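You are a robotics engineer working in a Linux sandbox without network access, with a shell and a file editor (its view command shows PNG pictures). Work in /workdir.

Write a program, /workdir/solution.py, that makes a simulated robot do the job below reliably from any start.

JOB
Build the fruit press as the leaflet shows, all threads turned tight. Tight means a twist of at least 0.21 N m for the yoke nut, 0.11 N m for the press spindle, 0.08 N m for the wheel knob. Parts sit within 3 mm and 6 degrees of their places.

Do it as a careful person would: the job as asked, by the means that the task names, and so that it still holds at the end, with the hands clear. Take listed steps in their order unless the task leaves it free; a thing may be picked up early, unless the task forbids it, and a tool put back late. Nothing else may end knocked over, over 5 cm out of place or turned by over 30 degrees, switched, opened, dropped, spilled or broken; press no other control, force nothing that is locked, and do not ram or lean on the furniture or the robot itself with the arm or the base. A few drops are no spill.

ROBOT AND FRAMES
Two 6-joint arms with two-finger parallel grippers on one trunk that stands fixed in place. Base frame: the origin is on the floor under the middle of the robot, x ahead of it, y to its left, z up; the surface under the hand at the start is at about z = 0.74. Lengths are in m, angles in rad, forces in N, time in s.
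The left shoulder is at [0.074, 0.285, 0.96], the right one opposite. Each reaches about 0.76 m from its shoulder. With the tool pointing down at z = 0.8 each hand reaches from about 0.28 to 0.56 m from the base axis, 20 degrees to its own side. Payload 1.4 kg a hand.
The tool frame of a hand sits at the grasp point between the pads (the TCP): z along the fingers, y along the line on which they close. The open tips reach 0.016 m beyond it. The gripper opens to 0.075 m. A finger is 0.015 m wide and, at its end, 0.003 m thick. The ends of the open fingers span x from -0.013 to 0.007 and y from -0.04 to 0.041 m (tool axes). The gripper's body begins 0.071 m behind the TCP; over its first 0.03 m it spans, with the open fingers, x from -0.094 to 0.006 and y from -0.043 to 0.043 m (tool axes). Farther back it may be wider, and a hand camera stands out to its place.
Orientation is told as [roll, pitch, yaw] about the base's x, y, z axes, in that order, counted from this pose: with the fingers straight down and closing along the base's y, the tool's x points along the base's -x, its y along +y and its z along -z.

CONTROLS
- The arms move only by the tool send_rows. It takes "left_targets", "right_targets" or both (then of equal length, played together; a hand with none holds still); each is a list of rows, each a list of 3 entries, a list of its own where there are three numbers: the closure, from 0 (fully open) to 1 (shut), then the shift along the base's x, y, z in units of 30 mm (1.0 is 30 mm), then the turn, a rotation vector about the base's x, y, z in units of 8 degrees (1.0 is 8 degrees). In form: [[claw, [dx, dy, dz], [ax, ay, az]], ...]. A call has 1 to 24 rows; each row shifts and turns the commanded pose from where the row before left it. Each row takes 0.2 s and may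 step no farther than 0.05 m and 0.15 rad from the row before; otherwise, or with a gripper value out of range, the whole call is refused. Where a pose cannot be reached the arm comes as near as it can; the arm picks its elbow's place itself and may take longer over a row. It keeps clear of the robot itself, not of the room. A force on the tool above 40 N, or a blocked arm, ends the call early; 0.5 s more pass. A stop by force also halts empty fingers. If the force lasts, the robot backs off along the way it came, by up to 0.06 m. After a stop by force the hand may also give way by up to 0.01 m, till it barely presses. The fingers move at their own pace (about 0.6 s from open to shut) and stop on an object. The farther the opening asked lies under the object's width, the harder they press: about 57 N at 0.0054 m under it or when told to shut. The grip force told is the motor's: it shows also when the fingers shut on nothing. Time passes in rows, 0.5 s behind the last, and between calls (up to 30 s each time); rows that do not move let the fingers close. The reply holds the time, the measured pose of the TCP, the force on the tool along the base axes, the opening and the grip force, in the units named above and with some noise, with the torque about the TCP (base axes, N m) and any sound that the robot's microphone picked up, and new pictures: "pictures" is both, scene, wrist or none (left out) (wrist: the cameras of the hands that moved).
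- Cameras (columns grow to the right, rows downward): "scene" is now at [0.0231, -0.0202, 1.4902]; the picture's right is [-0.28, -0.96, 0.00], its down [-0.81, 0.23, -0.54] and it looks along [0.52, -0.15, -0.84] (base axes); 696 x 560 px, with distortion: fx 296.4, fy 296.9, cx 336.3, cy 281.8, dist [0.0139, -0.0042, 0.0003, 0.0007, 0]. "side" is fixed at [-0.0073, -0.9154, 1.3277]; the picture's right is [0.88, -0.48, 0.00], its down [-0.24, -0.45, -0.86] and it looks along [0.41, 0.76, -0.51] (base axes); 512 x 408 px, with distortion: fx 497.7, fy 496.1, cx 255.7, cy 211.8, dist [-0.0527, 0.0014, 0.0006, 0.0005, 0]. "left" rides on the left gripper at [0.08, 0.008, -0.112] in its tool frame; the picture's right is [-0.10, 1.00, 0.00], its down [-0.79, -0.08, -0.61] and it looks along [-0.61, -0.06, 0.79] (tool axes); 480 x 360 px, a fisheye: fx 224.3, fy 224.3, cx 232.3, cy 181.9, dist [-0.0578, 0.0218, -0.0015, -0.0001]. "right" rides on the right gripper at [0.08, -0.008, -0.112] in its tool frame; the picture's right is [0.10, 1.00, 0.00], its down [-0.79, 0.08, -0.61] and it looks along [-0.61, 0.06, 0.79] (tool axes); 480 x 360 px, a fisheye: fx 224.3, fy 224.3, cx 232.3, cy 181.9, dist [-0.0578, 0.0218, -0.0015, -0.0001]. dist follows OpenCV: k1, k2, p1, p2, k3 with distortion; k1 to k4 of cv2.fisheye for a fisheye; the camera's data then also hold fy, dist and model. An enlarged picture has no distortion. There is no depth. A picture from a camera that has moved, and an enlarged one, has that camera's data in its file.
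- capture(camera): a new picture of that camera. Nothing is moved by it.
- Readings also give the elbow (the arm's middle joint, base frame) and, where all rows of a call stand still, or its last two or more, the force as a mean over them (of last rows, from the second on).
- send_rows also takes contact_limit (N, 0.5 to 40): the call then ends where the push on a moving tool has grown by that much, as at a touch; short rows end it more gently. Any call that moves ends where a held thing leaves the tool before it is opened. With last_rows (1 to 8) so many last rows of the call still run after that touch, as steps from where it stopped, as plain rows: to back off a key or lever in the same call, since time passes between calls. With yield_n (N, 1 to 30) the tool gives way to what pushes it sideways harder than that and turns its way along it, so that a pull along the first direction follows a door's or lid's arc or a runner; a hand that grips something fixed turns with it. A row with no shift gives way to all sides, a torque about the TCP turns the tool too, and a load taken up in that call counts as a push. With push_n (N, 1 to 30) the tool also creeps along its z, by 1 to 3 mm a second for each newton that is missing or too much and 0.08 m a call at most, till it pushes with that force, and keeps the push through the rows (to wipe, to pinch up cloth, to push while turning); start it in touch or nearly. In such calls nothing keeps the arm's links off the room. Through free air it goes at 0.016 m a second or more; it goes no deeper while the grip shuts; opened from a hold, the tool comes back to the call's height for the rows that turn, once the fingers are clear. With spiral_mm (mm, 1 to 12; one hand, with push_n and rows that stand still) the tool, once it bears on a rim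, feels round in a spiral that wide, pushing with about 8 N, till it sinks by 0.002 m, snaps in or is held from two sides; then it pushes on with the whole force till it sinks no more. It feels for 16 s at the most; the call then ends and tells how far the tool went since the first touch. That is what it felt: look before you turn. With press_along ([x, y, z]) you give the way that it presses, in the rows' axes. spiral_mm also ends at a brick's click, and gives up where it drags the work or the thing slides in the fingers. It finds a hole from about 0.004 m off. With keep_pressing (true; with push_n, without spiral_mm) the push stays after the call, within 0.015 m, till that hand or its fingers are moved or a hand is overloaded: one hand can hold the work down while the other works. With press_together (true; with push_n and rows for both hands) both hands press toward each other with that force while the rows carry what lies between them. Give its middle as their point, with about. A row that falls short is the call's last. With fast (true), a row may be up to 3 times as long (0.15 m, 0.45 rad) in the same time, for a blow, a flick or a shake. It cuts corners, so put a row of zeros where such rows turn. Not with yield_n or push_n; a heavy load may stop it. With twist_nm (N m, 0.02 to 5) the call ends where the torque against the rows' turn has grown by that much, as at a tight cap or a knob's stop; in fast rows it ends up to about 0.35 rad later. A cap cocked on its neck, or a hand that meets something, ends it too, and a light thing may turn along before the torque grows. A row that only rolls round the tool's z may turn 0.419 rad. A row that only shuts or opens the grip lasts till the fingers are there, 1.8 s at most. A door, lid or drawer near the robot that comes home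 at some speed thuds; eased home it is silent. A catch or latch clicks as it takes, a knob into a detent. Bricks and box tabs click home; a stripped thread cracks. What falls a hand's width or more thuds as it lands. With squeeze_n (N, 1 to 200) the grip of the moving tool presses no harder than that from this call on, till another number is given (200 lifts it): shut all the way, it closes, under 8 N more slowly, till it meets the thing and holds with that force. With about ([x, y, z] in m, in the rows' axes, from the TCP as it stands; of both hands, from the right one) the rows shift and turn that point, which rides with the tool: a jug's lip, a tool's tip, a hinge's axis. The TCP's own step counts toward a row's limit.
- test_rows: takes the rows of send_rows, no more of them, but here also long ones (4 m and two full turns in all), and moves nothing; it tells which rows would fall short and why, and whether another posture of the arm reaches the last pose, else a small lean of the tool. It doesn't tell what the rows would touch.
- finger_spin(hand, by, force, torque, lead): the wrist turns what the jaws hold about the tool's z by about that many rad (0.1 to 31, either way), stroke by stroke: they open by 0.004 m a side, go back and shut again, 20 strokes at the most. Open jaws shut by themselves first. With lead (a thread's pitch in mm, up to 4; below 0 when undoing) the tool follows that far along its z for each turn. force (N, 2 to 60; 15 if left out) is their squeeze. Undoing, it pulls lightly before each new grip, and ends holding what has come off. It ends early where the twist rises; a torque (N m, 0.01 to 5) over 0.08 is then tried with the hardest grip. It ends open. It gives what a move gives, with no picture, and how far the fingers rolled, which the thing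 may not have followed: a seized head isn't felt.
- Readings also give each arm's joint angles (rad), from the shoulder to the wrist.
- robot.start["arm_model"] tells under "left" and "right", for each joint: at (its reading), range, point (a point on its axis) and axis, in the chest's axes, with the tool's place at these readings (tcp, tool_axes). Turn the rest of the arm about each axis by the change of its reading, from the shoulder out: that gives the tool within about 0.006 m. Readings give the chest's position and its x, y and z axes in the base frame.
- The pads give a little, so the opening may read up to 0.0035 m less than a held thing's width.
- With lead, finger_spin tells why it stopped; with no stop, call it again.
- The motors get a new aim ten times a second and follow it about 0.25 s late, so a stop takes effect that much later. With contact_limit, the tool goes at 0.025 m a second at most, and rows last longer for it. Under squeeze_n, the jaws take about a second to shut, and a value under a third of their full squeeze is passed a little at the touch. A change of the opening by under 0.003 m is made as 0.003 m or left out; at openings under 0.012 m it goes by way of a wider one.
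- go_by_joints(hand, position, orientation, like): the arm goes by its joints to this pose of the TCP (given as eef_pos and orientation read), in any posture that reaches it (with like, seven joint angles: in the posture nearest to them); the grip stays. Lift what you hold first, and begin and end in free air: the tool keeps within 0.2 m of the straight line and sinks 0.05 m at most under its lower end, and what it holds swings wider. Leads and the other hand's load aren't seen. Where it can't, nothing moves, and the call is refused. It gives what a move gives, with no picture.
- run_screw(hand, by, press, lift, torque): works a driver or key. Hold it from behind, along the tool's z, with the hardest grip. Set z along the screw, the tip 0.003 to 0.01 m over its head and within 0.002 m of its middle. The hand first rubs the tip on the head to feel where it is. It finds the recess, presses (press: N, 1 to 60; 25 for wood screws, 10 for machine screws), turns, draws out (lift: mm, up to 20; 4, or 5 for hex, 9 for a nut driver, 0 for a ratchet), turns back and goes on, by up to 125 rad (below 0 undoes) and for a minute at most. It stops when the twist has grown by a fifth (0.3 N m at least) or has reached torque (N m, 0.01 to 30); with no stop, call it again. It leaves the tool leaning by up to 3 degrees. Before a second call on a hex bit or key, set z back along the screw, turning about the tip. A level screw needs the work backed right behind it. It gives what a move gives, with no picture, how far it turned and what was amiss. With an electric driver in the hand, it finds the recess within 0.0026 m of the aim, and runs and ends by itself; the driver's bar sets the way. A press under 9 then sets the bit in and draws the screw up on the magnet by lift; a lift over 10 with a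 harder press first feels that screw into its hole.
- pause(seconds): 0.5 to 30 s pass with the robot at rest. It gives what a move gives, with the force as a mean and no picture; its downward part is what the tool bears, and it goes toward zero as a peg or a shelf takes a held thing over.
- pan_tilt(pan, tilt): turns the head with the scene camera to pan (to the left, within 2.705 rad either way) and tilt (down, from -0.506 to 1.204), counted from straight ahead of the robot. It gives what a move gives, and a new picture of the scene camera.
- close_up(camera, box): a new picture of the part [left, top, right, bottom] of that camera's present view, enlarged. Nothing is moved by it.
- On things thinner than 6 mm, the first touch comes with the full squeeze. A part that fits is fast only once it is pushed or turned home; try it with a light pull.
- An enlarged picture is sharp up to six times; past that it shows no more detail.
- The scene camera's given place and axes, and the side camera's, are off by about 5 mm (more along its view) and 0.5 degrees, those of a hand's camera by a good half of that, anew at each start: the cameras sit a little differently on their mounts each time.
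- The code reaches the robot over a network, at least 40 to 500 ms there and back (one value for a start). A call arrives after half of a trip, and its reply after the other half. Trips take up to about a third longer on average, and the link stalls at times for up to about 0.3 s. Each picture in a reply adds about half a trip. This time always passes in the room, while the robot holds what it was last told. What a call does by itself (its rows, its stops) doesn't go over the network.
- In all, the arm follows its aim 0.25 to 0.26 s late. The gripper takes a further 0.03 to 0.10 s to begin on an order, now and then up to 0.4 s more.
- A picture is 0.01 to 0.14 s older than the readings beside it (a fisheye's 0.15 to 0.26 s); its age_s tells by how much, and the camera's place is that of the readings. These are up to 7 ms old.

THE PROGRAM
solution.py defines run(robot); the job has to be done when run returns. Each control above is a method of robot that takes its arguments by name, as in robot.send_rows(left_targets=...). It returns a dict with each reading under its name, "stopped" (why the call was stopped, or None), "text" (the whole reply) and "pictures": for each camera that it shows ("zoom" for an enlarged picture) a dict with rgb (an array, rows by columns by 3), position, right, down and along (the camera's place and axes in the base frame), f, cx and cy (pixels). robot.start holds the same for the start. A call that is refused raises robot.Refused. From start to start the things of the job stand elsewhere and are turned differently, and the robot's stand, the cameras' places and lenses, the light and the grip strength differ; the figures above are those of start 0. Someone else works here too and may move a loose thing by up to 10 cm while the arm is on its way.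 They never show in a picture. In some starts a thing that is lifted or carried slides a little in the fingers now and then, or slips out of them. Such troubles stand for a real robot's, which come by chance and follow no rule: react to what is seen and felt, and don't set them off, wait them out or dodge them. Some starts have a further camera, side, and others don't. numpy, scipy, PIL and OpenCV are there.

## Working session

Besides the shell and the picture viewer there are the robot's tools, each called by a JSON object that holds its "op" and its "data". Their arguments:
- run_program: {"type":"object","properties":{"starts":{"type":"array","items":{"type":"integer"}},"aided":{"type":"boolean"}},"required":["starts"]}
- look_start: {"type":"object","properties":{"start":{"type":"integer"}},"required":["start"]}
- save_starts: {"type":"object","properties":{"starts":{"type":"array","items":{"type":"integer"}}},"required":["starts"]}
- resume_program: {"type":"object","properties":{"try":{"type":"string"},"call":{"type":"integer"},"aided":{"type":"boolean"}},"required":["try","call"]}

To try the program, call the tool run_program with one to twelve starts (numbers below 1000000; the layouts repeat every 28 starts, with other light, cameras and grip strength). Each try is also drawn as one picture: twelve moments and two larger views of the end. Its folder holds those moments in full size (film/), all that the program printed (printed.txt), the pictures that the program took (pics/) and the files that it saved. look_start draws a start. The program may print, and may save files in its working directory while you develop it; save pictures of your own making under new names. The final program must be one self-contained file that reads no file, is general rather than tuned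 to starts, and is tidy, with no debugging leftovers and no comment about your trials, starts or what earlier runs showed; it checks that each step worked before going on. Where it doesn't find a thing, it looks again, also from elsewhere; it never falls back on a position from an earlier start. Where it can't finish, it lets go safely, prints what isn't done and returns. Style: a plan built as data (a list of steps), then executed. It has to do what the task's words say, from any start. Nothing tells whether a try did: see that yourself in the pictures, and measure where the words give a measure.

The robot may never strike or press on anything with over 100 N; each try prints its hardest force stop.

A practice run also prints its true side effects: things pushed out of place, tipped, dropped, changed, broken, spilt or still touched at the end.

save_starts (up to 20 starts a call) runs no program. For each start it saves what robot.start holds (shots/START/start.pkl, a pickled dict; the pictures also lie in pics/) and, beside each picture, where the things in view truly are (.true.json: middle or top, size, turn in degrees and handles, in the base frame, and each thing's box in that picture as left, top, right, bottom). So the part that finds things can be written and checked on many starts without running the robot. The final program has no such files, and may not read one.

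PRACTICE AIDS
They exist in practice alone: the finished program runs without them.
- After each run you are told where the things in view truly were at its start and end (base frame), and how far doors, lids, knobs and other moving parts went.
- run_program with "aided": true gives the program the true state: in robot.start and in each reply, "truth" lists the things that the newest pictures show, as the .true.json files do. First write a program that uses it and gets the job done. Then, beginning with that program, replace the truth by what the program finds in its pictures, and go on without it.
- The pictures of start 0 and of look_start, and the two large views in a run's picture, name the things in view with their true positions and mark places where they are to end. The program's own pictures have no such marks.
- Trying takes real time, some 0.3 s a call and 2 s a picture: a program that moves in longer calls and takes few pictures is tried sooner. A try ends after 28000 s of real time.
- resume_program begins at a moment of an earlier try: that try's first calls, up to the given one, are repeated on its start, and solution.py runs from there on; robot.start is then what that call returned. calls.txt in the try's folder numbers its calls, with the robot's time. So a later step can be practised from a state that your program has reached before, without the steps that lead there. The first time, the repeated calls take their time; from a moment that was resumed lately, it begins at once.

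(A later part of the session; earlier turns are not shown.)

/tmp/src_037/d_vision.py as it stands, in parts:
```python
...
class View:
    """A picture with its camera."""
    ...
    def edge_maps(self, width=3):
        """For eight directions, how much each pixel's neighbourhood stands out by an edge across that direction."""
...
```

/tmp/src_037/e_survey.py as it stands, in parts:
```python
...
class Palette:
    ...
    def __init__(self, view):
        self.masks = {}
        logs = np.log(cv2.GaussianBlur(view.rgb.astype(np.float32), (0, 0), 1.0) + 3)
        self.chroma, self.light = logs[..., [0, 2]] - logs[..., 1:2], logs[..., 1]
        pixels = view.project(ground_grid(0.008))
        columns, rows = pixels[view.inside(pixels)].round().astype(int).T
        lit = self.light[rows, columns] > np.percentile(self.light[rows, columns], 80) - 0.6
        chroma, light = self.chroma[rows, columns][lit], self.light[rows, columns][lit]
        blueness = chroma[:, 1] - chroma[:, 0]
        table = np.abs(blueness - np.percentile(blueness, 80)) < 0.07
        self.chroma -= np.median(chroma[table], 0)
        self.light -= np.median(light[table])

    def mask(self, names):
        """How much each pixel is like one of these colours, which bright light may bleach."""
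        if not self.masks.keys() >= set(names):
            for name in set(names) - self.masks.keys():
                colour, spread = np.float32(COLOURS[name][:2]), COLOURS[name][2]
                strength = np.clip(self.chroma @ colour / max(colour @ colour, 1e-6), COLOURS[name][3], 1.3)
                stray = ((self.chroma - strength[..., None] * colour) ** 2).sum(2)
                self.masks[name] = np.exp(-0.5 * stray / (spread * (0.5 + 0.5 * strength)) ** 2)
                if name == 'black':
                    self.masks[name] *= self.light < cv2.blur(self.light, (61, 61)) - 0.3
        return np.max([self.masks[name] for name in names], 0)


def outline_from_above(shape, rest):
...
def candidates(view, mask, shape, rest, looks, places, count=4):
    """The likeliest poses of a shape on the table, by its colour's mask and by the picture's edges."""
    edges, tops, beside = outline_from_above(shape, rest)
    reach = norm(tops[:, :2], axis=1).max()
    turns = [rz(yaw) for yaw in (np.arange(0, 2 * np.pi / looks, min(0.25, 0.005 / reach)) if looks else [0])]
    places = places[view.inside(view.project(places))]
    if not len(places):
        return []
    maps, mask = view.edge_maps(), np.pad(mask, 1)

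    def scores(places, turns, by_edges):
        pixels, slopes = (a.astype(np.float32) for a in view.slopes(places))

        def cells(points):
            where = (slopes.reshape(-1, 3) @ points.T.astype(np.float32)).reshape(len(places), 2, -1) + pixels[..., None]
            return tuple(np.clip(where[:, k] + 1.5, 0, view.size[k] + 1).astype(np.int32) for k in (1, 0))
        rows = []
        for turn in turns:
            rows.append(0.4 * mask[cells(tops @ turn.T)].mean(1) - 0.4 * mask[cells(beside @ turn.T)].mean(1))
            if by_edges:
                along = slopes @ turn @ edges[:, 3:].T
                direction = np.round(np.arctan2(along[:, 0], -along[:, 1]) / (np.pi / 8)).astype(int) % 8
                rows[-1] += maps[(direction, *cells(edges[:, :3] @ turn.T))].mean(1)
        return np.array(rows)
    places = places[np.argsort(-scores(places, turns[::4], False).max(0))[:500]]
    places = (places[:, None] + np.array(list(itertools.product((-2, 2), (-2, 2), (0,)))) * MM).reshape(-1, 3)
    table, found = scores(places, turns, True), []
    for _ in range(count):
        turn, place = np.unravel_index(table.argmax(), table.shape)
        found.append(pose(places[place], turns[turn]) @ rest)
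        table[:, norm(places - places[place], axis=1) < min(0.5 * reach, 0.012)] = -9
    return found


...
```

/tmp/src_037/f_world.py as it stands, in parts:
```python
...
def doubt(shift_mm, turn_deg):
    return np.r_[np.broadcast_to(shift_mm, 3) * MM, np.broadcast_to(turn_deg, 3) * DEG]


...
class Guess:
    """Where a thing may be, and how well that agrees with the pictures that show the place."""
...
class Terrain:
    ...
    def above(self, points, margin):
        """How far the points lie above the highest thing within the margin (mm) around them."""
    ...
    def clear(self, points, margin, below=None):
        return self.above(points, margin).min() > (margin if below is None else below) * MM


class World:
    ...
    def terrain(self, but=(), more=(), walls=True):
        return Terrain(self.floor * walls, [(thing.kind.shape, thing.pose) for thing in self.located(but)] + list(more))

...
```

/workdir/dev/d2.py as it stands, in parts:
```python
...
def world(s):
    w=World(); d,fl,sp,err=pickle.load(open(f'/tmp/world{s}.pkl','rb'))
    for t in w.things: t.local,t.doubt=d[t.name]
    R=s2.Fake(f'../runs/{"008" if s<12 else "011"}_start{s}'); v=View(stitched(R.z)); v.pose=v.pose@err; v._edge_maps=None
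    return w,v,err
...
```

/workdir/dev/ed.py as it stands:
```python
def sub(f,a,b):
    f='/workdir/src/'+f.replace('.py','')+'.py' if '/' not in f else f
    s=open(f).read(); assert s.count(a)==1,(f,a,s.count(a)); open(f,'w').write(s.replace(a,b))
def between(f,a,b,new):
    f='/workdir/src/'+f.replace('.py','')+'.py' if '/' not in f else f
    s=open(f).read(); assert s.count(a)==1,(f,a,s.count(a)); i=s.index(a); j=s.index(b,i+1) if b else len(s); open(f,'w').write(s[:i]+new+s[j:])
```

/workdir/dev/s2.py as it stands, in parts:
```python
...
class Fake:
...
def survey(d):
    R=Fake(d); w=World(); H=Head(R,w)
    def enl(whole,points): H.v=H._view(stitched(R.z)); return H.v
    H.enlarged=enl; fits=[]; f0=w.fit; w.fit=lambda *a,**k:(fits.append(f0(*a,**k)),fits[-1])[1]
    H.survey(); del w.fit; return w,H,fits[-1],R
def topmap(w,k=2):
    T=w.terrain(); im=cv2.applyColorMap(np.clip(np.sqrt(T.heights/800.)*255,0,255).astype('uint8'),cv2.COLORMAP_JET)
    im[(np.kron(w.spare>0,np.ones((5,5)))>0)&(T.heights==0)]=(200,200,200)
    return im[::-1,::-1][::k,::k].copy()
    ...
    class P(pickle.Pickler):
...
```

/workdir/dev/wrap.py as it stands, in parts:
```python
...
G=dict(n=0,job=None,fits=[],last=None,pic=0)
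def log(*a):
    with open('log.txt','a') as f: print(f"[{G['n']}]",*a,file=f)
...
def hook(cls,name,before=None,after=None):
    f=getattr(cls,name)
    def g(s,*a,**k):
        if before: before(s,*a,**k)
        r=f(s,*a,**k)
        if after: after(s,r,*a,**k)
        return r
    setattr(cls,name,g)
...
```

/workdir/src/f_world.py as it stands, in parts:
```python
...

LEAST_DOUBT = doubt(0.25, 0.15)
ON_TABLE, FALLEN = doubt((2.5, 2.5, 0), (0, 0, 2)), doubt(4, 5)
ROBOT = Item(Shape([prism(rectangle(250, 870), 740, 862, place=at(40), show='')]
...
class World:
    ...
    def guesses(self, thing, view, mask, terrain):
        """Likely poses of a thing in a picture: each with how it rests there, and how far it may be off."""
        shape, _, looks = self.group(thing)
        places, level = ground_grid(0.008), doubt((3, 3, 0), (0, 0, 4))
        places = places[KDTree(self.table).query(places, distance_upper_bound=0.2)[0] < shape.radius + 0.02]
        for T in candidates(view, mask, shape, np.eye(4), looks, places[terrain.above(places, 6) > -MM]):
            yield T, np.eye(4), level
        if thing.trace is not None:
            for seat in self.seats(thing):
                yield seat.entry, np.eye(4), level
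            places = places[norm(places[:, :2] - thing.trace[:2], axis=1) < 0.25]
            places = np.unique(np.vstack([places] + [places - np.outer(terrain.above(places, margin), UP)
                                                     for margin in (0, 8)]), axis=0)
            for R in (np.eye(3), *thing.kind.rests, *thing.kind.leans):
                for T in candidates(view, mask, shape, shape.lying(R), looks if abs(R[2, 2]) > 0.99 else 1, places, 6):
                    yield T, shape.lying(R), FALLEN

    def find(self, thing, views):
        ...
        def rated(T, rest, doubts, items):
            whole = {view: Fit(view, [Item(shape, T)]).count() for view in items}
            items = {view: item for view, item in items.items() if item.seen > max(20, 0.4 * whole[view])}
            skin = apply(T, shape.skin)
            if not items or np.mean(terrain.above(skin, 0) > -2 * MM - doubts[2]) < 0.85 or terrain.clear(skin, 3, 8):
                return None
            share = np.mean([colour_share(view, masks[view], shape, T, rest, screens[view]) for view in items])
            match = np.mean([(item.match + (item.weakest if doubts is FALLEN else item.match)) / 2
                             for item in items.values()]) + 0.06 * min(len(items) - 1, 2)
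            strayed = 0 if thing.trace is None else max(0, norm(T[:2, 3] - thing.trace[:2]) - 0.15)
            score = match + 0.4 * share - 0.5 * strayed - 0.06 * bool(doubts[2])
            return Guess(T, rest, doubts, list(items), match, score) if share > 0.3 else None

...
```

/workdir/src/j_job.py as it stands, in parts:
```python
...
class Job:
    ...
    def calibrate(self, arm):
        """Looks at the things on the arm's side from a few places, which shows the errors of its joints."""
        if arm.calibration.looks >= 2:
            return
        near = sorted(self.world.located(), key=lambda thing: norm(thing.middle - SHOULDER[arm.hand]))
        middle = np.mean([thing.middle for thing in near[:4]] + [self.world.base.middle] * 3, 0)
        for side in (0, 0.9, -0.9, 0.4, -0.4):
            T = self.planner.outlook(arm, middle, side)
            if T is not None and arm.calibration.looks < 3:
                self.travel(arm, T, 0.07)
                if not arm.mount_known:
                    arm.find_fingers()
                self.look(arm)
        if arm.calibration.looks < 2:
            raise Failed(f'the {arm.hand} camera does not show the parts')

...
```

```bash
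cd /workdir/dev; export OMP_NUM_THREADS=1 OPENBLAS_NUM_THREADS=1; cat > e_.py <<'E'
from ed import *
sub('e_survey','''        self.masks = {}
        logs =''','''        self.masks, self.bleached = {}, view.rgb.min(2) > 240
        logs =''')
sub('e_survey','''                    self.masks[name] *= self.light < cv2.blur(self.light, (61, 61)) - 0.3
''','''                    self.masks[name] *= self.light < cv2.blur(self.light, (61, 61)) - 0.3
                if name in ('table', 'cream'):
                    self.masks[name] = np.maximum(self.masks[name], 0.5 * self.bleached)
''')
sub('e_survey','''by its colour's mask and by the picture's edges."""''','''by the picture's edges and by its colour's mask, if that is given."""''')
between('e_survey',"    maps, mask = view.edge_maps(), np.pad(mask, 1)","    places = (places[:, None] + np.array(","""    mask = None if mask is None else np.pad(mask, 1)

    def scores(places, turns, maps=None):
        pixels, slopes = (a.astype(np.float32) for a in view.slopes(places))

        def cells(points):
            where = (slopes.reshape(-1, 3) @ points.T.astype(np.float32)).reshape(len(places), 2, -1) + pixels[..., None]
            return tuple(np.clip(where[:, k] + 1.5, 0, view.size[k] + 1).astype(np.int32) for k in (1, 0))
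        rows = np.zeros((len(turns), len(places)))
        for row, turn in zip(rows, turns):
            if mask is not None:
                row += 0.4 * mask[cells(tops @ turn.T)].mean(1) - 0.4 * mask[cells(beside @ turn.T)].mean(1)
            if maps is not None:
                along = slopes @ turn @ edges[:, 3:].T
                direction = np.round(np.arctan2(along[:, 0], -along[:, 1]) / (np.pi / 8)).astype(int) % 8
                row += maps[(direction, *cells(edges[:, :3] @ turn.T))].mean(1)
        return rows
    rough = scores(places, turns[::2], view.edge_maps(9)) if mask is None else scores(places, turns[::4])
    places = places[np.argsort(-rough.max(0))[:500]]
""")
sub('e_survey',"scores(places, turns, True), []","scores(places, turns, view.edge_maps()), []")
sub('f_world','''        for T in candidates(view, mask, shape, np.eye(4), looks, places[terrain.above(places, 6) > -MM]):
            yield T, np.eye(4), level
''','''        for colour in (mask, None) if shape.radius > LARGE else (mask,):
            for T in candidates(view, colour, shape, np.eye(4), looks, places[terrain.above(places, 6) > -MM]):
                yield T, np.eye(4), level
''')
sub('f_world',"if share > 0.3 else None","if share > 0.3 or shape.radius > LARGE and match > 0.7 else None")
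sub('f_world',"LEAST_DOUBT = doubt(0.25, 0.15)\n","LARGE = 0.045        # a thing of this radius is known by its edges alone\nLEAST_DOUBT = doubt(0.25, 0.15)\n")
sub('j_job',"near[:4]] + [self.world.base.middle] * 3, 0)","near[:4] + 3 * [self.world.base] if thing.located], 0)")
E
python3 e_.py; grep -n "def between" -A8 ed.py; sed -n 66,104p ../src/e_survey.py
cat > s5.py <<'E'
from s2 import *
import s2
best={}
def gi(s,*a):
    G0(s,*a); best.setdefault(G['t'].name,[]).append((s.score,s.match))
G0=Guess.__init__; Guess.__init__=gi
hook(World,'find',lambda w,t,v:G.update(t=t))
lp=s2.loadpic
def aug(f):
    p=lp(f); im=p['rgb'].astype('float32')*G['gain']
    if G['blur']: im=cv2.GaussianBlur(im,(0,0),G['blur'])+np.random.default_rng(0).normal(0,3,im.shape)
    p['rgb']=np.clip(im,0,255).astype('uint8'); return p
s2.loadpic=aug
for d in sys.argv[2:]:
  ref=None
  for gain,blur in eval(sys.argv[1]):
    G.update(gain=np.float32(gain),blur=blur); best.clear(); t0=time.time(); w,H,F,R=survey('../runs/'+d)
    pos={t.name:t.middle for t in w.things if t.located}; ref=ref or pos
    bad=[k for k in pos if min(norm(pos[k]-ref[j]) for j in ref if j[-3:]==k[-3:] or 'stave' in j)>0.012] if len(pos)<=len(ref) else 'MORE'
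    print(d,gain,blur,f'{time.time()-t0:.0f}s',[t.name for t in w.things if t.local is None],'MOVED'*bool(bad),bad or '',' '.join(f'{k.split()[-1][:4]}{max(v)[1]*100:.0f}' for k,v in best.items()),len(w.table),flush=True)
E
python3 -c "
from lib import *
print({k.name:round(k.shape.radius,3) for k in LEAST_MATCH})"
A="[(1,0),(1.15,0),(.6,1)]"; python3 s5.py "$A" 037_start39 008_start2 011_start17 008_start7 > /tmp/a.txt 2>&1 & python3 s5.py "[(1,0),(1.35,0),((1.4,1.3,1.2),1),(.6,1)]" 036_start34 008_start9 011_start12 > /tmp/b.txt 2>&1; wait; cat /tmp/a.txt /tmp/b.txt | cut -c1-220
```

```text
4:def between(f,a,b,new):
5-    f='/workdir/src/'+f.replace('.py','')+'.py' if '/' not in f else f
6-    s=open(f).read(); assert s.count(a)==1,(f,a,s.count(a)); i=s.index(a); j=s.index(b,i+1) if b else len(s); open(f,'w').write(s[:i]+new+s[j:])
    tops, beside = np.c_[x, y, z][z > 0], np.c_[x, y, 0 * x][z <= 0]
    return edges[np.linspace(0, len(edges) - 1, 70).astype(int)], tops[:40], beside[:25]


def candidates(view, mask, shape, rest, looks, places, count=4):
    """The likeliest poses of a shape on the table, by the picture's edges and by its colour's mask, if that is given."""
    edges, tops, beside = outline_from_above(shape, rest)
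    reach = norm(tops[:, :2], axis=1).max()
    turns = [rz(yaw) for yaw in (np.arange(0, 2 * np.pi / looks, min(0.25, 0.005 / reach)) if looks else [0])]
    places = places[view.inside(view.project(places))]
    if not len(places):
        return []
    mask = None if mask is None else np.pad(mask, 1)

    def scores(places, turns, maps=None):
        pixels, slopes = (a.astype(np.float32) for a in view.slopes(places))

        def cells(points):
            where = (slopes.reshape(-1, 3) @ points.T.astype(np.float32)).reshape(len(places), 2, -1) + pixels[..., None]
            return tuple(np.clip(where[:, k] + 1.5, 0, view.size[k] + 1).astype(np.int32) for k in (1, 0))
        rows = np.zeros((len(turns), len(places)))
        for row, turn in zip(rows, turns):
            if mask is not None:
                row += 0.4 * mask[cells(tops @ turn.T)].mean(1) - 0.4 * mask[cells(beside @ turn.T)].mean(1)
            if maps is not None:
                along = slopes @ turn @ edges[:, 3:].T
                direction = np.round(np.arctan2(along[:, 0], -along[:, 1]) / (np.pi / 8)).astype(int) % 8
                row += maps[(direction, *cells(edges[:, :3] @ turn.T))].mean(1)
        return rows
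    rough = scores(places, turns[::2], view.edge_maps(9)) if mask is None else scores(places, turns[::4])
    places = places[np.argsort(-rough.max(0))[:500]]
    places = (places[:, None] + np.array(list(itertools.product((-2, 2), (-2, 2), (0,)))) * MM).reshape(-1, 3)
    table, found = scores(places, turns, view.edge_maps()), []
    for _ in range(count):
        turn, place = np.unravel_index(table.argmax(), table.shape)
        found.append(pose(places[place], turns[turn]) @ rest)
        table[:, norm(places - places[place], axis=1) < min(0.5 * reach, 0.012)] = -9
    return found

{'base': np.float64(0.14), 'rack': np.float64(0.145), 'sieve': np.float64(0.061), 'hoop': np.float64(0.062), 'block': np.float64(0.058), 'yoke': np.float64(0.109), 'holder': np.float64(0.045), 'wheel': np.float64(0.047), 'cap': np.float64(0.019), 'nut': np.float64(0.016), 'knob': np.float64(0.015), 'stave': np.float64(0.04), 'spindle': np.float64(0.054)}
037_start39 1 0 16s []   base58 rack58 siev63 hoop85 bloc75 yoke79 hold67 whee69 cap91 nut83 nut81 knob81 29989
037_start39 1.15 0 16s []   base57 rack58 siev63 hoop85 bloc75 yoke79 hold67 whee68 cap90 nut82 nut80 knob81 31564
037_start39 0.6 1 23s []   base43 rack66 siev55 hoop75 bloc74 yoke86 hold63 whee60 cap91 nut77 nut73 knob75 27940
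008_start2 1 0 15s []   base59 rack67 siev67 hoop74 bloc83 yoke84 hold70 whee54 cap89 nut87 nut74 knob85 27872
008_start2 1.15 0 15s []   base60 rack67 siev67 hoop74 bloc83 yoke84 hold70 whee54 cap90 nut87 nut76 knob85 28135
008_start2 0.6 1 17s []   base51 rack55 siev54 hoop68 bloc84 yoke82 hold65 whee57 cap81 nut78 nut69 knob76 27884
011_start17 1 0 19s []   base67 rack70 siev69 hoop76 bloc85 yoke87 hold70 whee62 cap88 nut76 nut75 knob80 28369
011_start17 1.15 0 28s []   base67 rack70 siev69 hoop76 bloc86 yoke87 hold70 whee62 cap88 nut79 nut78 knob80 28860
011_start17 0.6 1 17s []   base61 rack61 siev54 hoop63 bloc84 yoke84 hold65 whee49 cap78 nut70 nut69 knob74 28444
008_start7 1 0 12s ['thrust cap', 'second nut', 'knob']   base73 rack72 siev76 hoop76 bloc88 yoke88 hold74 whee75 cap53 nut85 nut34 29050
008_start7 1.15 0 11s ['thrust cap', 'second nut', 'knob']   base73 rack72 siev76 hoop76 bloc87 yoke88 hold74 whee74 cap52 nut85 nut34 29049
008_start7 0.6 1 12s ['thrust cap', 'second nut', 'knob']   base63 rack61 siev57 hoop61 bloc81 yoke84 hold66 whee62 cap39 nut81 nut25 knob24 29018
036_start34 1 0 16s []   base57 rack59 siev67 hoop74 bloc84 yoke82 hold67 whee53 cap91 nut78 nut72 knob84 27947
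036_start34 1.35 0 16s []   base57 rack59 siev67 hoop73 bloc84 yoke82 hold67 whee53 cap92 nut78 nut74 knob84 27942
036_start34 (1.4, 1.3, 1.2) 1 17s []   base49 rack54 siev54 hoop69 bloc83 yoke77 hold63 whee60 cap89 nut70 nut69 knob80 27961
036_start34 0.6 1 23s []   base47 rack62 siev51 hoop61 bloc82 yoke87 hold61 whee59 cap82 nut67 nut65 knob82 27858
008_start9 1 0 16s []   base56 rack66 siev69 hoop77 bloc81 yoke84 hold69 whee60 cap88 nut83 nut74 knob72 28143
008_start9 1.35 0 19s ['rack', 'press block', 'yoke', 'holder', 'thrust cap', 'second nut', 'knob']   base54 rack29 siev69 hoop77 yoke39 hold43 whee60 cap68 nut83 bloc26 19650
008_start9 (1.4, 1.3, 1.2) 1 14s []   base49 rack61 siev58 hoop71 bloc84 yoke82 hold64 whee48 cap82 nut79 nut80 knob74 28959
008_start9 0.6 1 13s []   base46 rack56 siev56 hoop63 bloc80 yoke81 hold63 whee48 cap78 nut77 nut67 knob73 28145bash: 13201 Killed                     python3 s5.py "[(1,0),(1.35,0),((1.4,1.3,1.2),1),(.6,1)]" 036_start34 008_start9 011_start12 > /tmp/b.txt 2>&1
```

```bash
cd /workdir/dev; export OMP_NUM_THREADS=1 OPENBLAS_NUM_THREADS=1; sed -i "s/best.clear(); t0/best.clear(); G['fits']=[]; t0/" s5.py; cat > t_.py <<'E'
from s2 import *
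ims=[]
for d,g in (('008_start9',1.35),('037_start39',1.0)):
    p=Fake('../runs/'+d).full; p['rgb']=np.clip(p['rgb']*float(g),0,255).astype('uint8'); V=View(p); P=V.palette
    m=((P.mask(['table'])>0.25)&(P.light>-0.9))
    ims.append(np.hstack([p['rgb'][...,::-1],np.dstack([m*255]*3).astype('uint8')])[100:480])
cv2.imwrite('../v/a.png',np.vstack(ims))
E
python3 t_.py
```

```text
(no output)
```

View /workdir/v/a.png

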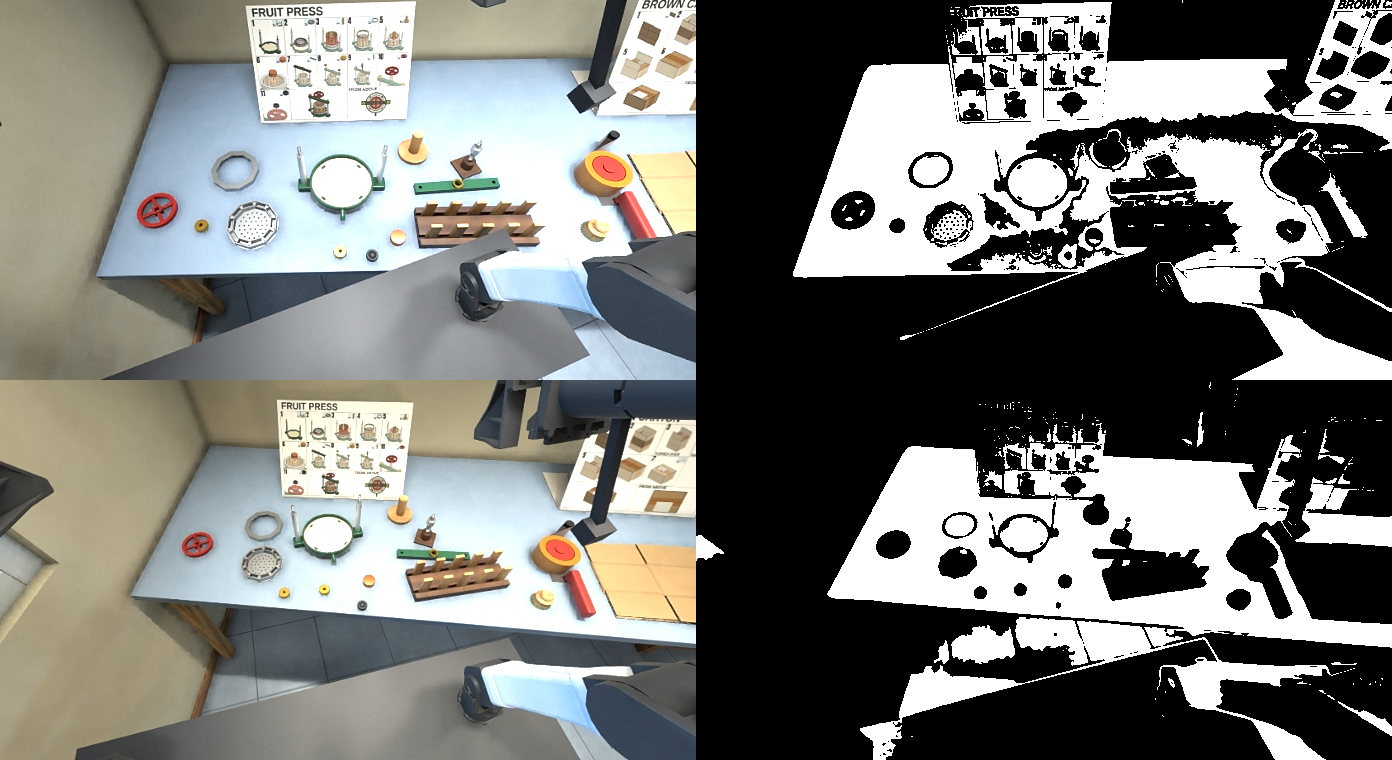

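```bash
cd /workdir/dev; export OMP_NUM_THREADS=1 OPENBLAS_NUM_THREADS=1; cat > e_.py <<'E'
from ed import *
sub('e_survey','''        self.masks, self.bleached = {}, view.rgb.min(2) > 240
        logs = np.log(cv2.GaussianBlur(view.rgb.astype(np.float32), (0, 0), 1.0) + 3)
''','''        rgb = cv2.GaussianBlur(view.rgb.astype(np.float32), (0, 0), 1.0)
        logs, self.masks = np.log(rgb + 3), {}
        self.bleached = {'cream': rgb.min(2) > 240, 'table': rgb[..., 2] > np.maximum(249, rgb[..., 0] - 1)}
''')
sub('e_survey','''                if name in ('table', 'cream'):
                    self.masks[name] = np.maximum(self.masks[name], 0.5 * self.bleached)
''','''                if name in self.bleached:
                    self.masks[name] = np.maximum(self.masks[name], 0.5 * self.bleached[name])
''')
E
python3 e_.py; python3 s5.py "[(1,0),(1.15,0)]" 037_start39 008_start2 011_start17 > /tmp/a.txt 2>&1 & python3 s5.py "[(1,0),(1.35,0),(.6,1)]" 008_start9 011_start12 > /tmp/b.txt 2>&1; wait; cat /tmp/a.txt /tmp/b.txt | cut -c1-220; cat > t_.py <<'E'
from s2 import *
ims=[]
for d in ('037_start39','011_start17','008_start2','008_start9'):
    w,H,F,R=survey('../runs/'+d); ims.append(topmap(w,3))
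cv2.imwrite('../v/a.png',np.vstack([np.hstack(ims[:2]),np.hstack(ims[2:])]))
E
python3 t_.py
```

```text
037_start39 1 0 16s []   base58 rack58 siev63 hoop85 bloc75 yoke79 hold67 whee69 cap91 nut83 nut81 knob81 29038
037_start39 1.15 0 16s []   base57 rack58 siev63 hoop85 bloc75 yoke79 hold67 whee68 cap90 nut82 nut80 knob81 31082
008_start2 1 0 13s []   base59 rack67 siev67 hoop74 bloc83 yoke84 hold70 whee54 cap89 nut87 nut74 knob85 27872
008_start2 1.15 0 13s []   base60 rack67 siev67 hoop74 bloc83 yoke84 hold70 whee54 cap90 nut87 nut76 knob85 27881
011_start17 1 0 19s []   base67 rack70 siev69 hoop76 bloc85 yoke87 hold70 whee62 cap88 nut76 nut75 knob80 28368
011_start17 1.15 0 18s []   base67 rack70 siev69 hoop76 bloc86 yoke87 hold70 whee62 cap88 nut79 nut78 knob80 28463
008_start9 1 0 12s []   base56 rack66 siev69 hoop77 bloc81 yoke84 hold69 whee60 cap88 nut83 nut74 knob72 28143
008_start9 1.35 0 14s []   base54 rack66 siev69 hoop77 bloc83 yoke84 hold69 whee60 cap88 nut83 nut80 knob72 28438
008_start9 0.6 1 14s []   base46 rack56 siev56 hoop63 bloc80 yoke81 hold63 whee48 cap78 nut77 nut67 knob73 28145
011_start12 1 0 22s ['hand wheel']   base84 rack73 siev79 hoop83 bloc88 yoke89 hold75 whee28 cap92 nut81 nut78 knob86 33869
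011_start12 1.35 0 20s ['hand wheel']   base85 rack74 siev79 hoop83 bloc89 yoke90 hold75 cap91 nut77 nut81 knob86 33510
011_start12 0.6 1 21s ['hand wheel']   base73 rack60 siev60 hoop66 bloc83 yoke86 hold70 whee17 cap90 nut78 nut71 knob80 33647
```

View /workdir/v/a.png

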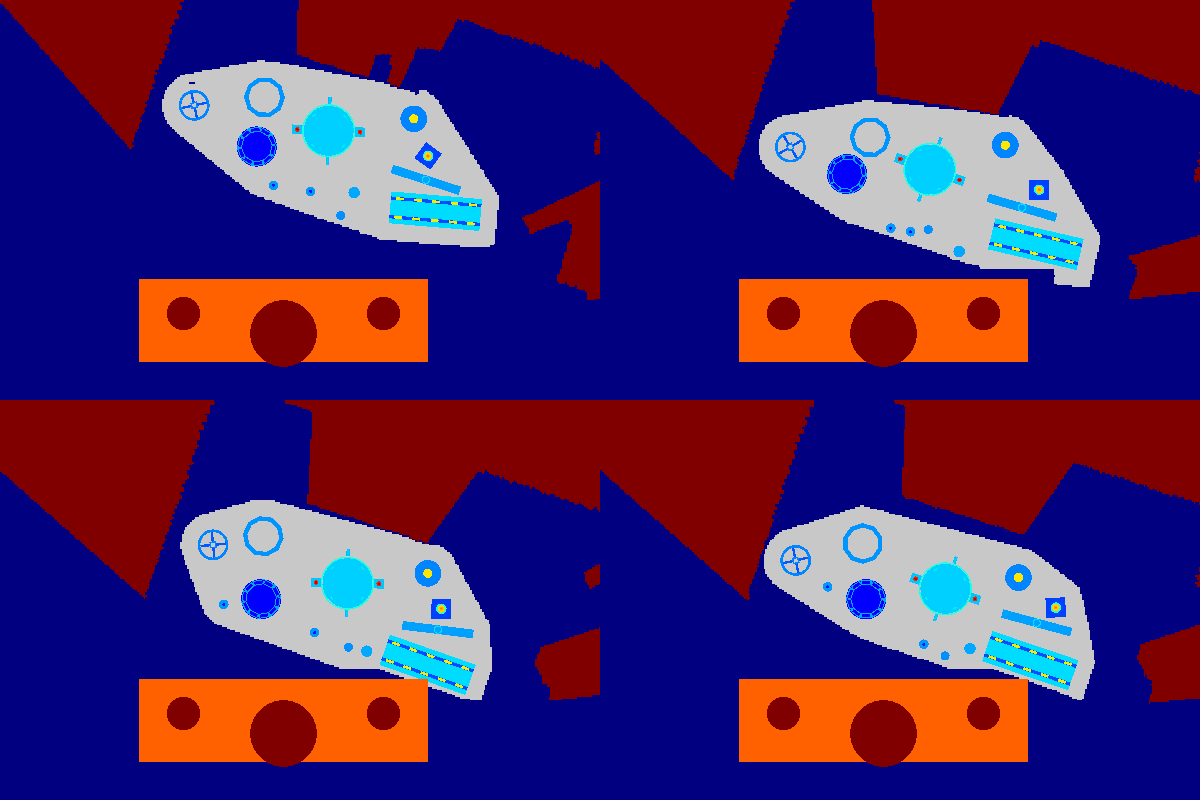

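```bash
cd /workdir; awk -F'[][]' '$2>=398 && $2<=462' runs/037_start44/log.txt | cut -c1-210
```

```text
[398]  l rows4 z24 lag (-0.4 0.1 4.0) (-0.1 -0.2 0.1) F (0 -0 1) M (0.06 0.05 0.05) w32.4
[399]  l rows12 z19 lag (0.4 -0.2 -1.0) (0.1 -0.3 0.1) F (-0 0 1) M (0.05 0.04 -0.01) w32.4
[400]  l rows1 z19 lag (0.2 0.2 -0.5) (-0.1 0.0 0.0) F (-1 -1 1) M (0.14 0.12 -0.02) w12.0
[400] STATE put f5c9f382d216 call 400 t 831.2
[401]  l rows2 z21 lag (-4.2 1.9 -11.8) (0.1 1.6 -0.0) F (-1 -1 -2) M (-0.02 -0.03 0.00) w12.0
[402]  l rows24 z127 lag (-2.1 -0.5 -7.4) (0.6 0.9 -0.0) F (1 0 -0) M (0.05 0.06 0.00) w12.0
[403]  LOOK l corr (-1.6 -0.1 -5.0) (0.6 -0.1 -0.3) base:776/71/63(-0.2 -0.1 0.0) sieve:835/69/61 5:173/73/70 3:148/42/41 held 675/74/73 d(-0.3 -0.2 -0.3 -0.1 0.2 0.1) 0.5s
[404]  l rows13 z120 lag (-1.8 4.8 -5.2) (0.6 0.4 -0.2) F (1 -1 -0) M (0.01 0.07 0.00) w12.0
[405]  l rows13 z126 lag (2.1 1.9 1.1) (0.3 0.2 0.2) F (1 -1 -0) M (0.00 0.03 0.03) w12.0
[406]  LOOK l corr (-0.1 -0.3 0.3) (0.0 0.0 -0.1) base:740/72/64(0.3 -0.1 0.0) sieve:826/69/60 3:184/47/40 5:182/74/58 held 675/76/74 d(-0.1 -0.0 -0.0 0.0 0.0 -0.1) 0.5s
[407]  l rows11 z111 lag (-1.1 -0.1 -0.3) (-0.1 -0.1 -0.0) F (-1 -0 -1) M (0.02 0.04 -0.02) w12.0
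[408]  l rows3 z108 lag (0.4 -2.1 3.6) (-0.6 -0.4 -0.0) F (0 1 0) M (0.03 0.07 0.04) w12.0
[409]  l rows1 z108 lag (0.3 -0.1 -0.4) (-0.2 0.0 0.0) F (-2 2 2) M (0.22 0.00 0.04) w12.0
[410]  l rows1 z103 lag (0.3 0.9 -4.9) (0.3 0.3 -0.1) F (-0 -0 0) M (0.02 0.01 0.01) w33.0
[411]  l rows6 z138 lag (3.5 -0.2 -2.0) (-0.3 0.2 0.0) F (1 1 -0) M (-0.02 -0.02 0.00) w33.0
[412]  LOOK l corr (0.5 -0.6 0.9) (-0.1 0.0 0.1) hoop:845/76/74(1.2 -2.4 0.4) base:657/73/63(-0.5 -0.0 0.0) sieve:592/68/61(-0.3 -0.0 -0.1) 3:116/38/37 0.6s
[412] PLACED hoop (1.8 -2.2 0.5 -0.3 0.0 0.0)
[412] CARRY hoop right tilt 0/0 gaps 10/10 cost 1.1 to sieve (0 0 67)
[412] STATE carry e0f689e81eb6 call 411 t 856.8
[413]  l rows16 z569 lag (-0.9 -0.8 7.3) (-0.4 -1.3 -0.4) F (-1 -0 -2) M (0.02 -0.04 0.03) w33.0
[414]  r rows16 z138 lag (0.8 -2.1 2.4) (0.2 0.5 -0.2) F (1 0 1) M (0.06 0.07 -0.01) w33.0
[415]  LOOK r corr (0.8 -0.4 0.1) (0.0 -0.2 -0.1) base:569/75/71 hoop:379/77/72 sieve:377/61/56 8:69/39/30 0.3s
[416]  LOOK r corr (0.2 -0.4 -0.6) (0.0 0.0 -0.1) base:1048/74/64(0.0 0.1 0.0) hoop:755/80/73(0.1 0.0 -0.3) sieve:563/72/64(0.0 0.1 -0.1) yoke:95/82/75 0.4s
[417]  r rows9 z129 lag (-1.4 1.1 -0.9) (-0.1 0.2 0.1) F (0 0 0) M (-0.02 0.04 -0.04) w33.0
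[418]  r rows5 z118 lag (-0.8 0.5 6.2) (0.2 -0.4 0.2) F (-4 -0 6) M (0.40 -0.61 0.08) w32.7
[419]  r rows11 z119 lag (-0.4 0.5 6.9) (-0.0 -0.2 -0.2) F (-0 -1 9) M (0.60 -0.73 0.01) w33.0
[420]  r rows11 z118 lag (-0.1 1.0 6.0) (0.4 -0.2 -0.1) F (-0 -1 11) M (0.66 -0.87 -0.04) w32.7
[420] NOTE mishap the fingers do not get around the hoop
[420] STATE recover 946b79e5dce0 call 420 t 879.7
[420] CARRY hoop right tilt 0/0 gaps 10/10 cost 1.4 to sieve (0 0 67)
[420] STATE carry 946b79e5dce0 call 420 t 879.7
[421]  r rows2 z124 lag (-3.3 -2.3 -10.9) (-0.6 0.8 0.1) F (2 1 -1) M (0.02 0.01 0.01) w33.0
[422]  r rows8 z124 lag (-0.9 -1.4 -10.6) (-0.3 0.3 0.1) F (0 -0 2) M (-0.03 0.04 -0.03) w33.0
[423]  LOOK r corr (-0.3 1.0 0.3) (0.1 0.1 0.1) base:427/67/59 hoop:369/77/69 sieve:367/60/54 4:77/60/55 0.2s
[424]  LOOK r corr (-0.3 -0.1 -0.4) (0.0 0.1 -0.0) base:848/67/62(-0.8 0.1 0.0) hoop:737/81/77(-0.6 0.2 -0.1) sieve:542/69/58(-0.9 0.1 -0.0) 8:91/75/69 0.3s
[425]  r rows13 z126 lag (-0.6 -0.4 -3.7) (-0.3 0.3 0.3) F (-0 -1 1) M (-0.02 0.02 -0.01) w33.0
[426]  r rows13 z129 lag (-0.0 -0.0 -1.3) (-0.3 -0.1 -0.2) F (0 0 2) M (-0.03 0.05 0.01) w33.0
[427]  r rows6 z110 lag (-0.3 0.4 -2.5) (-0.0 0.1 -0.1) F (-0 0 1) M (-0.02 0.01 0.01) w33.0
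[428]  r rows1 z109 lag (0.0 -0.2 -0.3) (0.3 0.2 -0.1) F (-0 1 2) M (-0.04 0.03 -0.05) w12.3
[428] STATE put c891d7e3eb6d call 428 t 896.0
[429]  r rows3 z136 lag (0.3 0.6 -0.1) (0.4 0.5 -0.1) F (-0 1 -3) M (0.02 0.02 -0.03) w12.3
[430]  r rows8 z133 lag (-1.5 0.7 -3.0) (0.3 0.1 -0.1) F (0 -1 -0) M (0.05 0.10 -0.02) w12.3
[431]  LOOK r corr (0.7 0.3 -0.3) (-0.0 -0.1 0.1) base:801/74/63(0.7 -0.2 0.0) sieve:580/75/69 4:109/76/72 10:108/56/48 held 686/78/75 d(-1.7 0.1 -0.7 -0.7 0.4 -0.1) 0.4s
[432]  r rows11 z126 lag (-1.2 1.0 -0.5) (-0.0 0.4 0.4) F (-0 -0 0) M (0.00 0.09 -0.06) w12.3
[433]  r rows13 z125 lag (-0.4 0.9 -1.5) (-0.2 0.2 0.0) F (-0 -2 -1) M (0.04 0.09 -0.01) w12.3
[434]  LOOK r corr (-0.0 0.5 -0.4) (0.0 0.1 -0.0) base:798/74/63(0.1 -0.0 0.0) sieve:602/75/69 4:108/76/71 10:107/54/46 held 686/78/74 d(-0.1 -0.0 0.1 0.0 -0.0 0.1) 0.4s
[435]  r rows13 z120 lag (0.7 0.4 7.3) (-0.3 0.2 -0.0) F (-0 -0 4) M (0.43 -0.40 0.02) w12.3
[436]  r rows15 z119 lag (1.0 0.9 6.9) (0.0 -0.0 -0.2) F (-0 -1 6) M (0.58 -0.60 -0.04) w12.3
[437]  r rows15 z119 lag (0.1 0.9 7.0) (-0.0 0.2 -0.0) F (-1 0 6) M (0.54 -0.57 -0.02) w12.3
[438]  r rows14 z125 lag (-0.9 0.9 -0.8) (-0.2 0.1 -0.0) F (0 1 -1) M (0.02 0.10 -0.05) w12.3
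[439]  LOOK r corr (0.2 0.3 0.1) (0.0 -0.0 -0.0) base:804/76/65(0.1 0.1 0.0) sieve:600/76/71 4:108/75/70 10:106/60/53 held 686/79/75 d(0.1 0.0 -0.0 -0.1 0.0 -0.1) 0.4s
[440]  r rows13 z119 lag (0.7 0.9 6.5) (-0.1 -0.2 -0.2) F (-1 -0 6) M (0.58 -0.65 -0.01) w12.3
[441]  r rows15 z119 lag (-0.5 0.7 6.8) (-0.2 0.1 0.0) F (-1 -1 6) M (0.54 -0.59 -0.02) w12.3
[442]  r rows15 z119 lag (0.3 1.4 7.0) (0.0 -0.1 0.0) F (-2 -0 6) M (0.57 -0.62 -0.04) w12.3
[443]  r rows14 z126 lag (-1.0 0.5 0.3) (-0.2 0.1 -0.1) F (0 0 -2) M (0.07 0.05 -0.01) w12.3
[444]  LOOK r corr (-0.0 0.4 -0.3) (0.1 0.0 0.0) base:805/74/62(-0.0 -0.1 0.0) sieve:585/76/71 4:108/73/69 10:105/60/53 held 686/79/75 d(0.0 0.0 0.0 0.0 0.0 -0.0) 0.4s
[445]  r rows11 z119 lag (-0.8 1.3 6.6) (-0.0 -0.1 -0.0) F (0 -0 6) M (0.56 -0.61 -0.01) w12.3
[446]  r rows15 z119 lag (-0.9 1.7 6.8) (0.0 -0.1 0.1) F (-1 -0 7) M (0.55 -0.63 -0.01) w12.3
[447]  r rows15 z119 lag (-0.4 2.0 6.7) (0.2 -0.1 -0.3) F (0 -0 8) M (0.56 -0.60 0.01) w12.3
[448]  r rows14 z125 lag (-2.4 1.3 -0.6) (0.0 -0.0 -0.3) F (-1 -0 0) M (0.04 0.08 -0.03) w12.3
[449]  r rows13 z126 lag (-1.0 1.3 0.2) (0.1 -0.0 0.0) F (1 -0 -0) M (0.06 0.05 -0.05) w12.3
[450]  LOOK r corr (0.0 0.3 -0.2) (0.0 0.1 0.1) base:801/75/64(-0.0 0.0 0.0) sieve:596/75/70 4:108/74/68 10:104/58/51 held 686/77/73 d(-0.0 0.0 0.0 -0.0 0.0 0.0) 0.4s
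[451]  r rows11 z119 lag (0.3 2.0 6.3) (0.1 -0.2 -0.0) F (-1 -1 6) M (0.52 -0.64 0.00) w12.3
[452]  r rows15 z120 lag (-0.6 1.1 7.3) (-0.0 0.1 0.1) F (1 0 6) M (0.52 -0.59 -0.02) w12.3
[453]  r rows15 z118 lag (-0.6 2.4 6.1) (-0.1 -0.5 0.1) F (-2 -2 7) M (0.52 -0.65 -0.03) w12.3
[454]  r rows14 z125 lag (-1.7 1.8 -0.8) (-0.1 0.0 0.1) F (-0 -1 -0) M (0.02 0.05 0.01) w12.3
[455]  r rows13 z126 lag (-1.0 -0.1 0.3) (-0.0 0.1 -0.1) F (0 -1 0) M (0.02 0.02 -0.02) w12.3
[456]  LOOK r corr (0.2 0.4 -0.2) (0.1 0.0 0.0) base:799/74/63(0.0 0.0 0.0) sieve:586/74/66 4:108/78/73 10:104/60/53 held 686/78/74 d(0.0 -0.0 0.0 -0.1 -0.0 -0.0) 0.4s
[457]  r rows11 z119 lag (-0.2 1.4 6.4) (0.3 -0.3 0.1) F (-0 -1 5) M (0.48 -0.50 -0.05) w12.3
[458]  r rows15 z120 lag (-1.5 0.7 7.3) (-0.0 -0.0 0.1) F (0 -0 5) M (0.49 -0.53 -0.03) w12.3
[459]  r rows15 z119 lag (-0.7 2.0 6.9) (0.1 -0.0 0.0) F (-1 -1 6) M (0.52 -0.57 -0.04) w12.3
[460]  r rows14 z127 lag (-0.6 1.9 1.2) (0.0 0.1 -0.2) F (0 -1 -0) M (0.01 0.09 -0.02) w12.3
[461]  r rows12 z125 lag (-1.4 1.0 -0.7) (-0.0 0.2 0.1) F (-1 0 1) M (0.03 0.06 -0.01) w12.3
[462]  LOOK r corr (0.2 0.7 -0.1) (0.1 0.1 0.1) base:789/75/64(0.1 -0.1 0.0) sieve:597/75/70 4:108/74/69 10:104/60/53 held 686/78/75 d(-0.0 -0.0 0.0 -0.0 0.1 -0.0) 0.4s
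```

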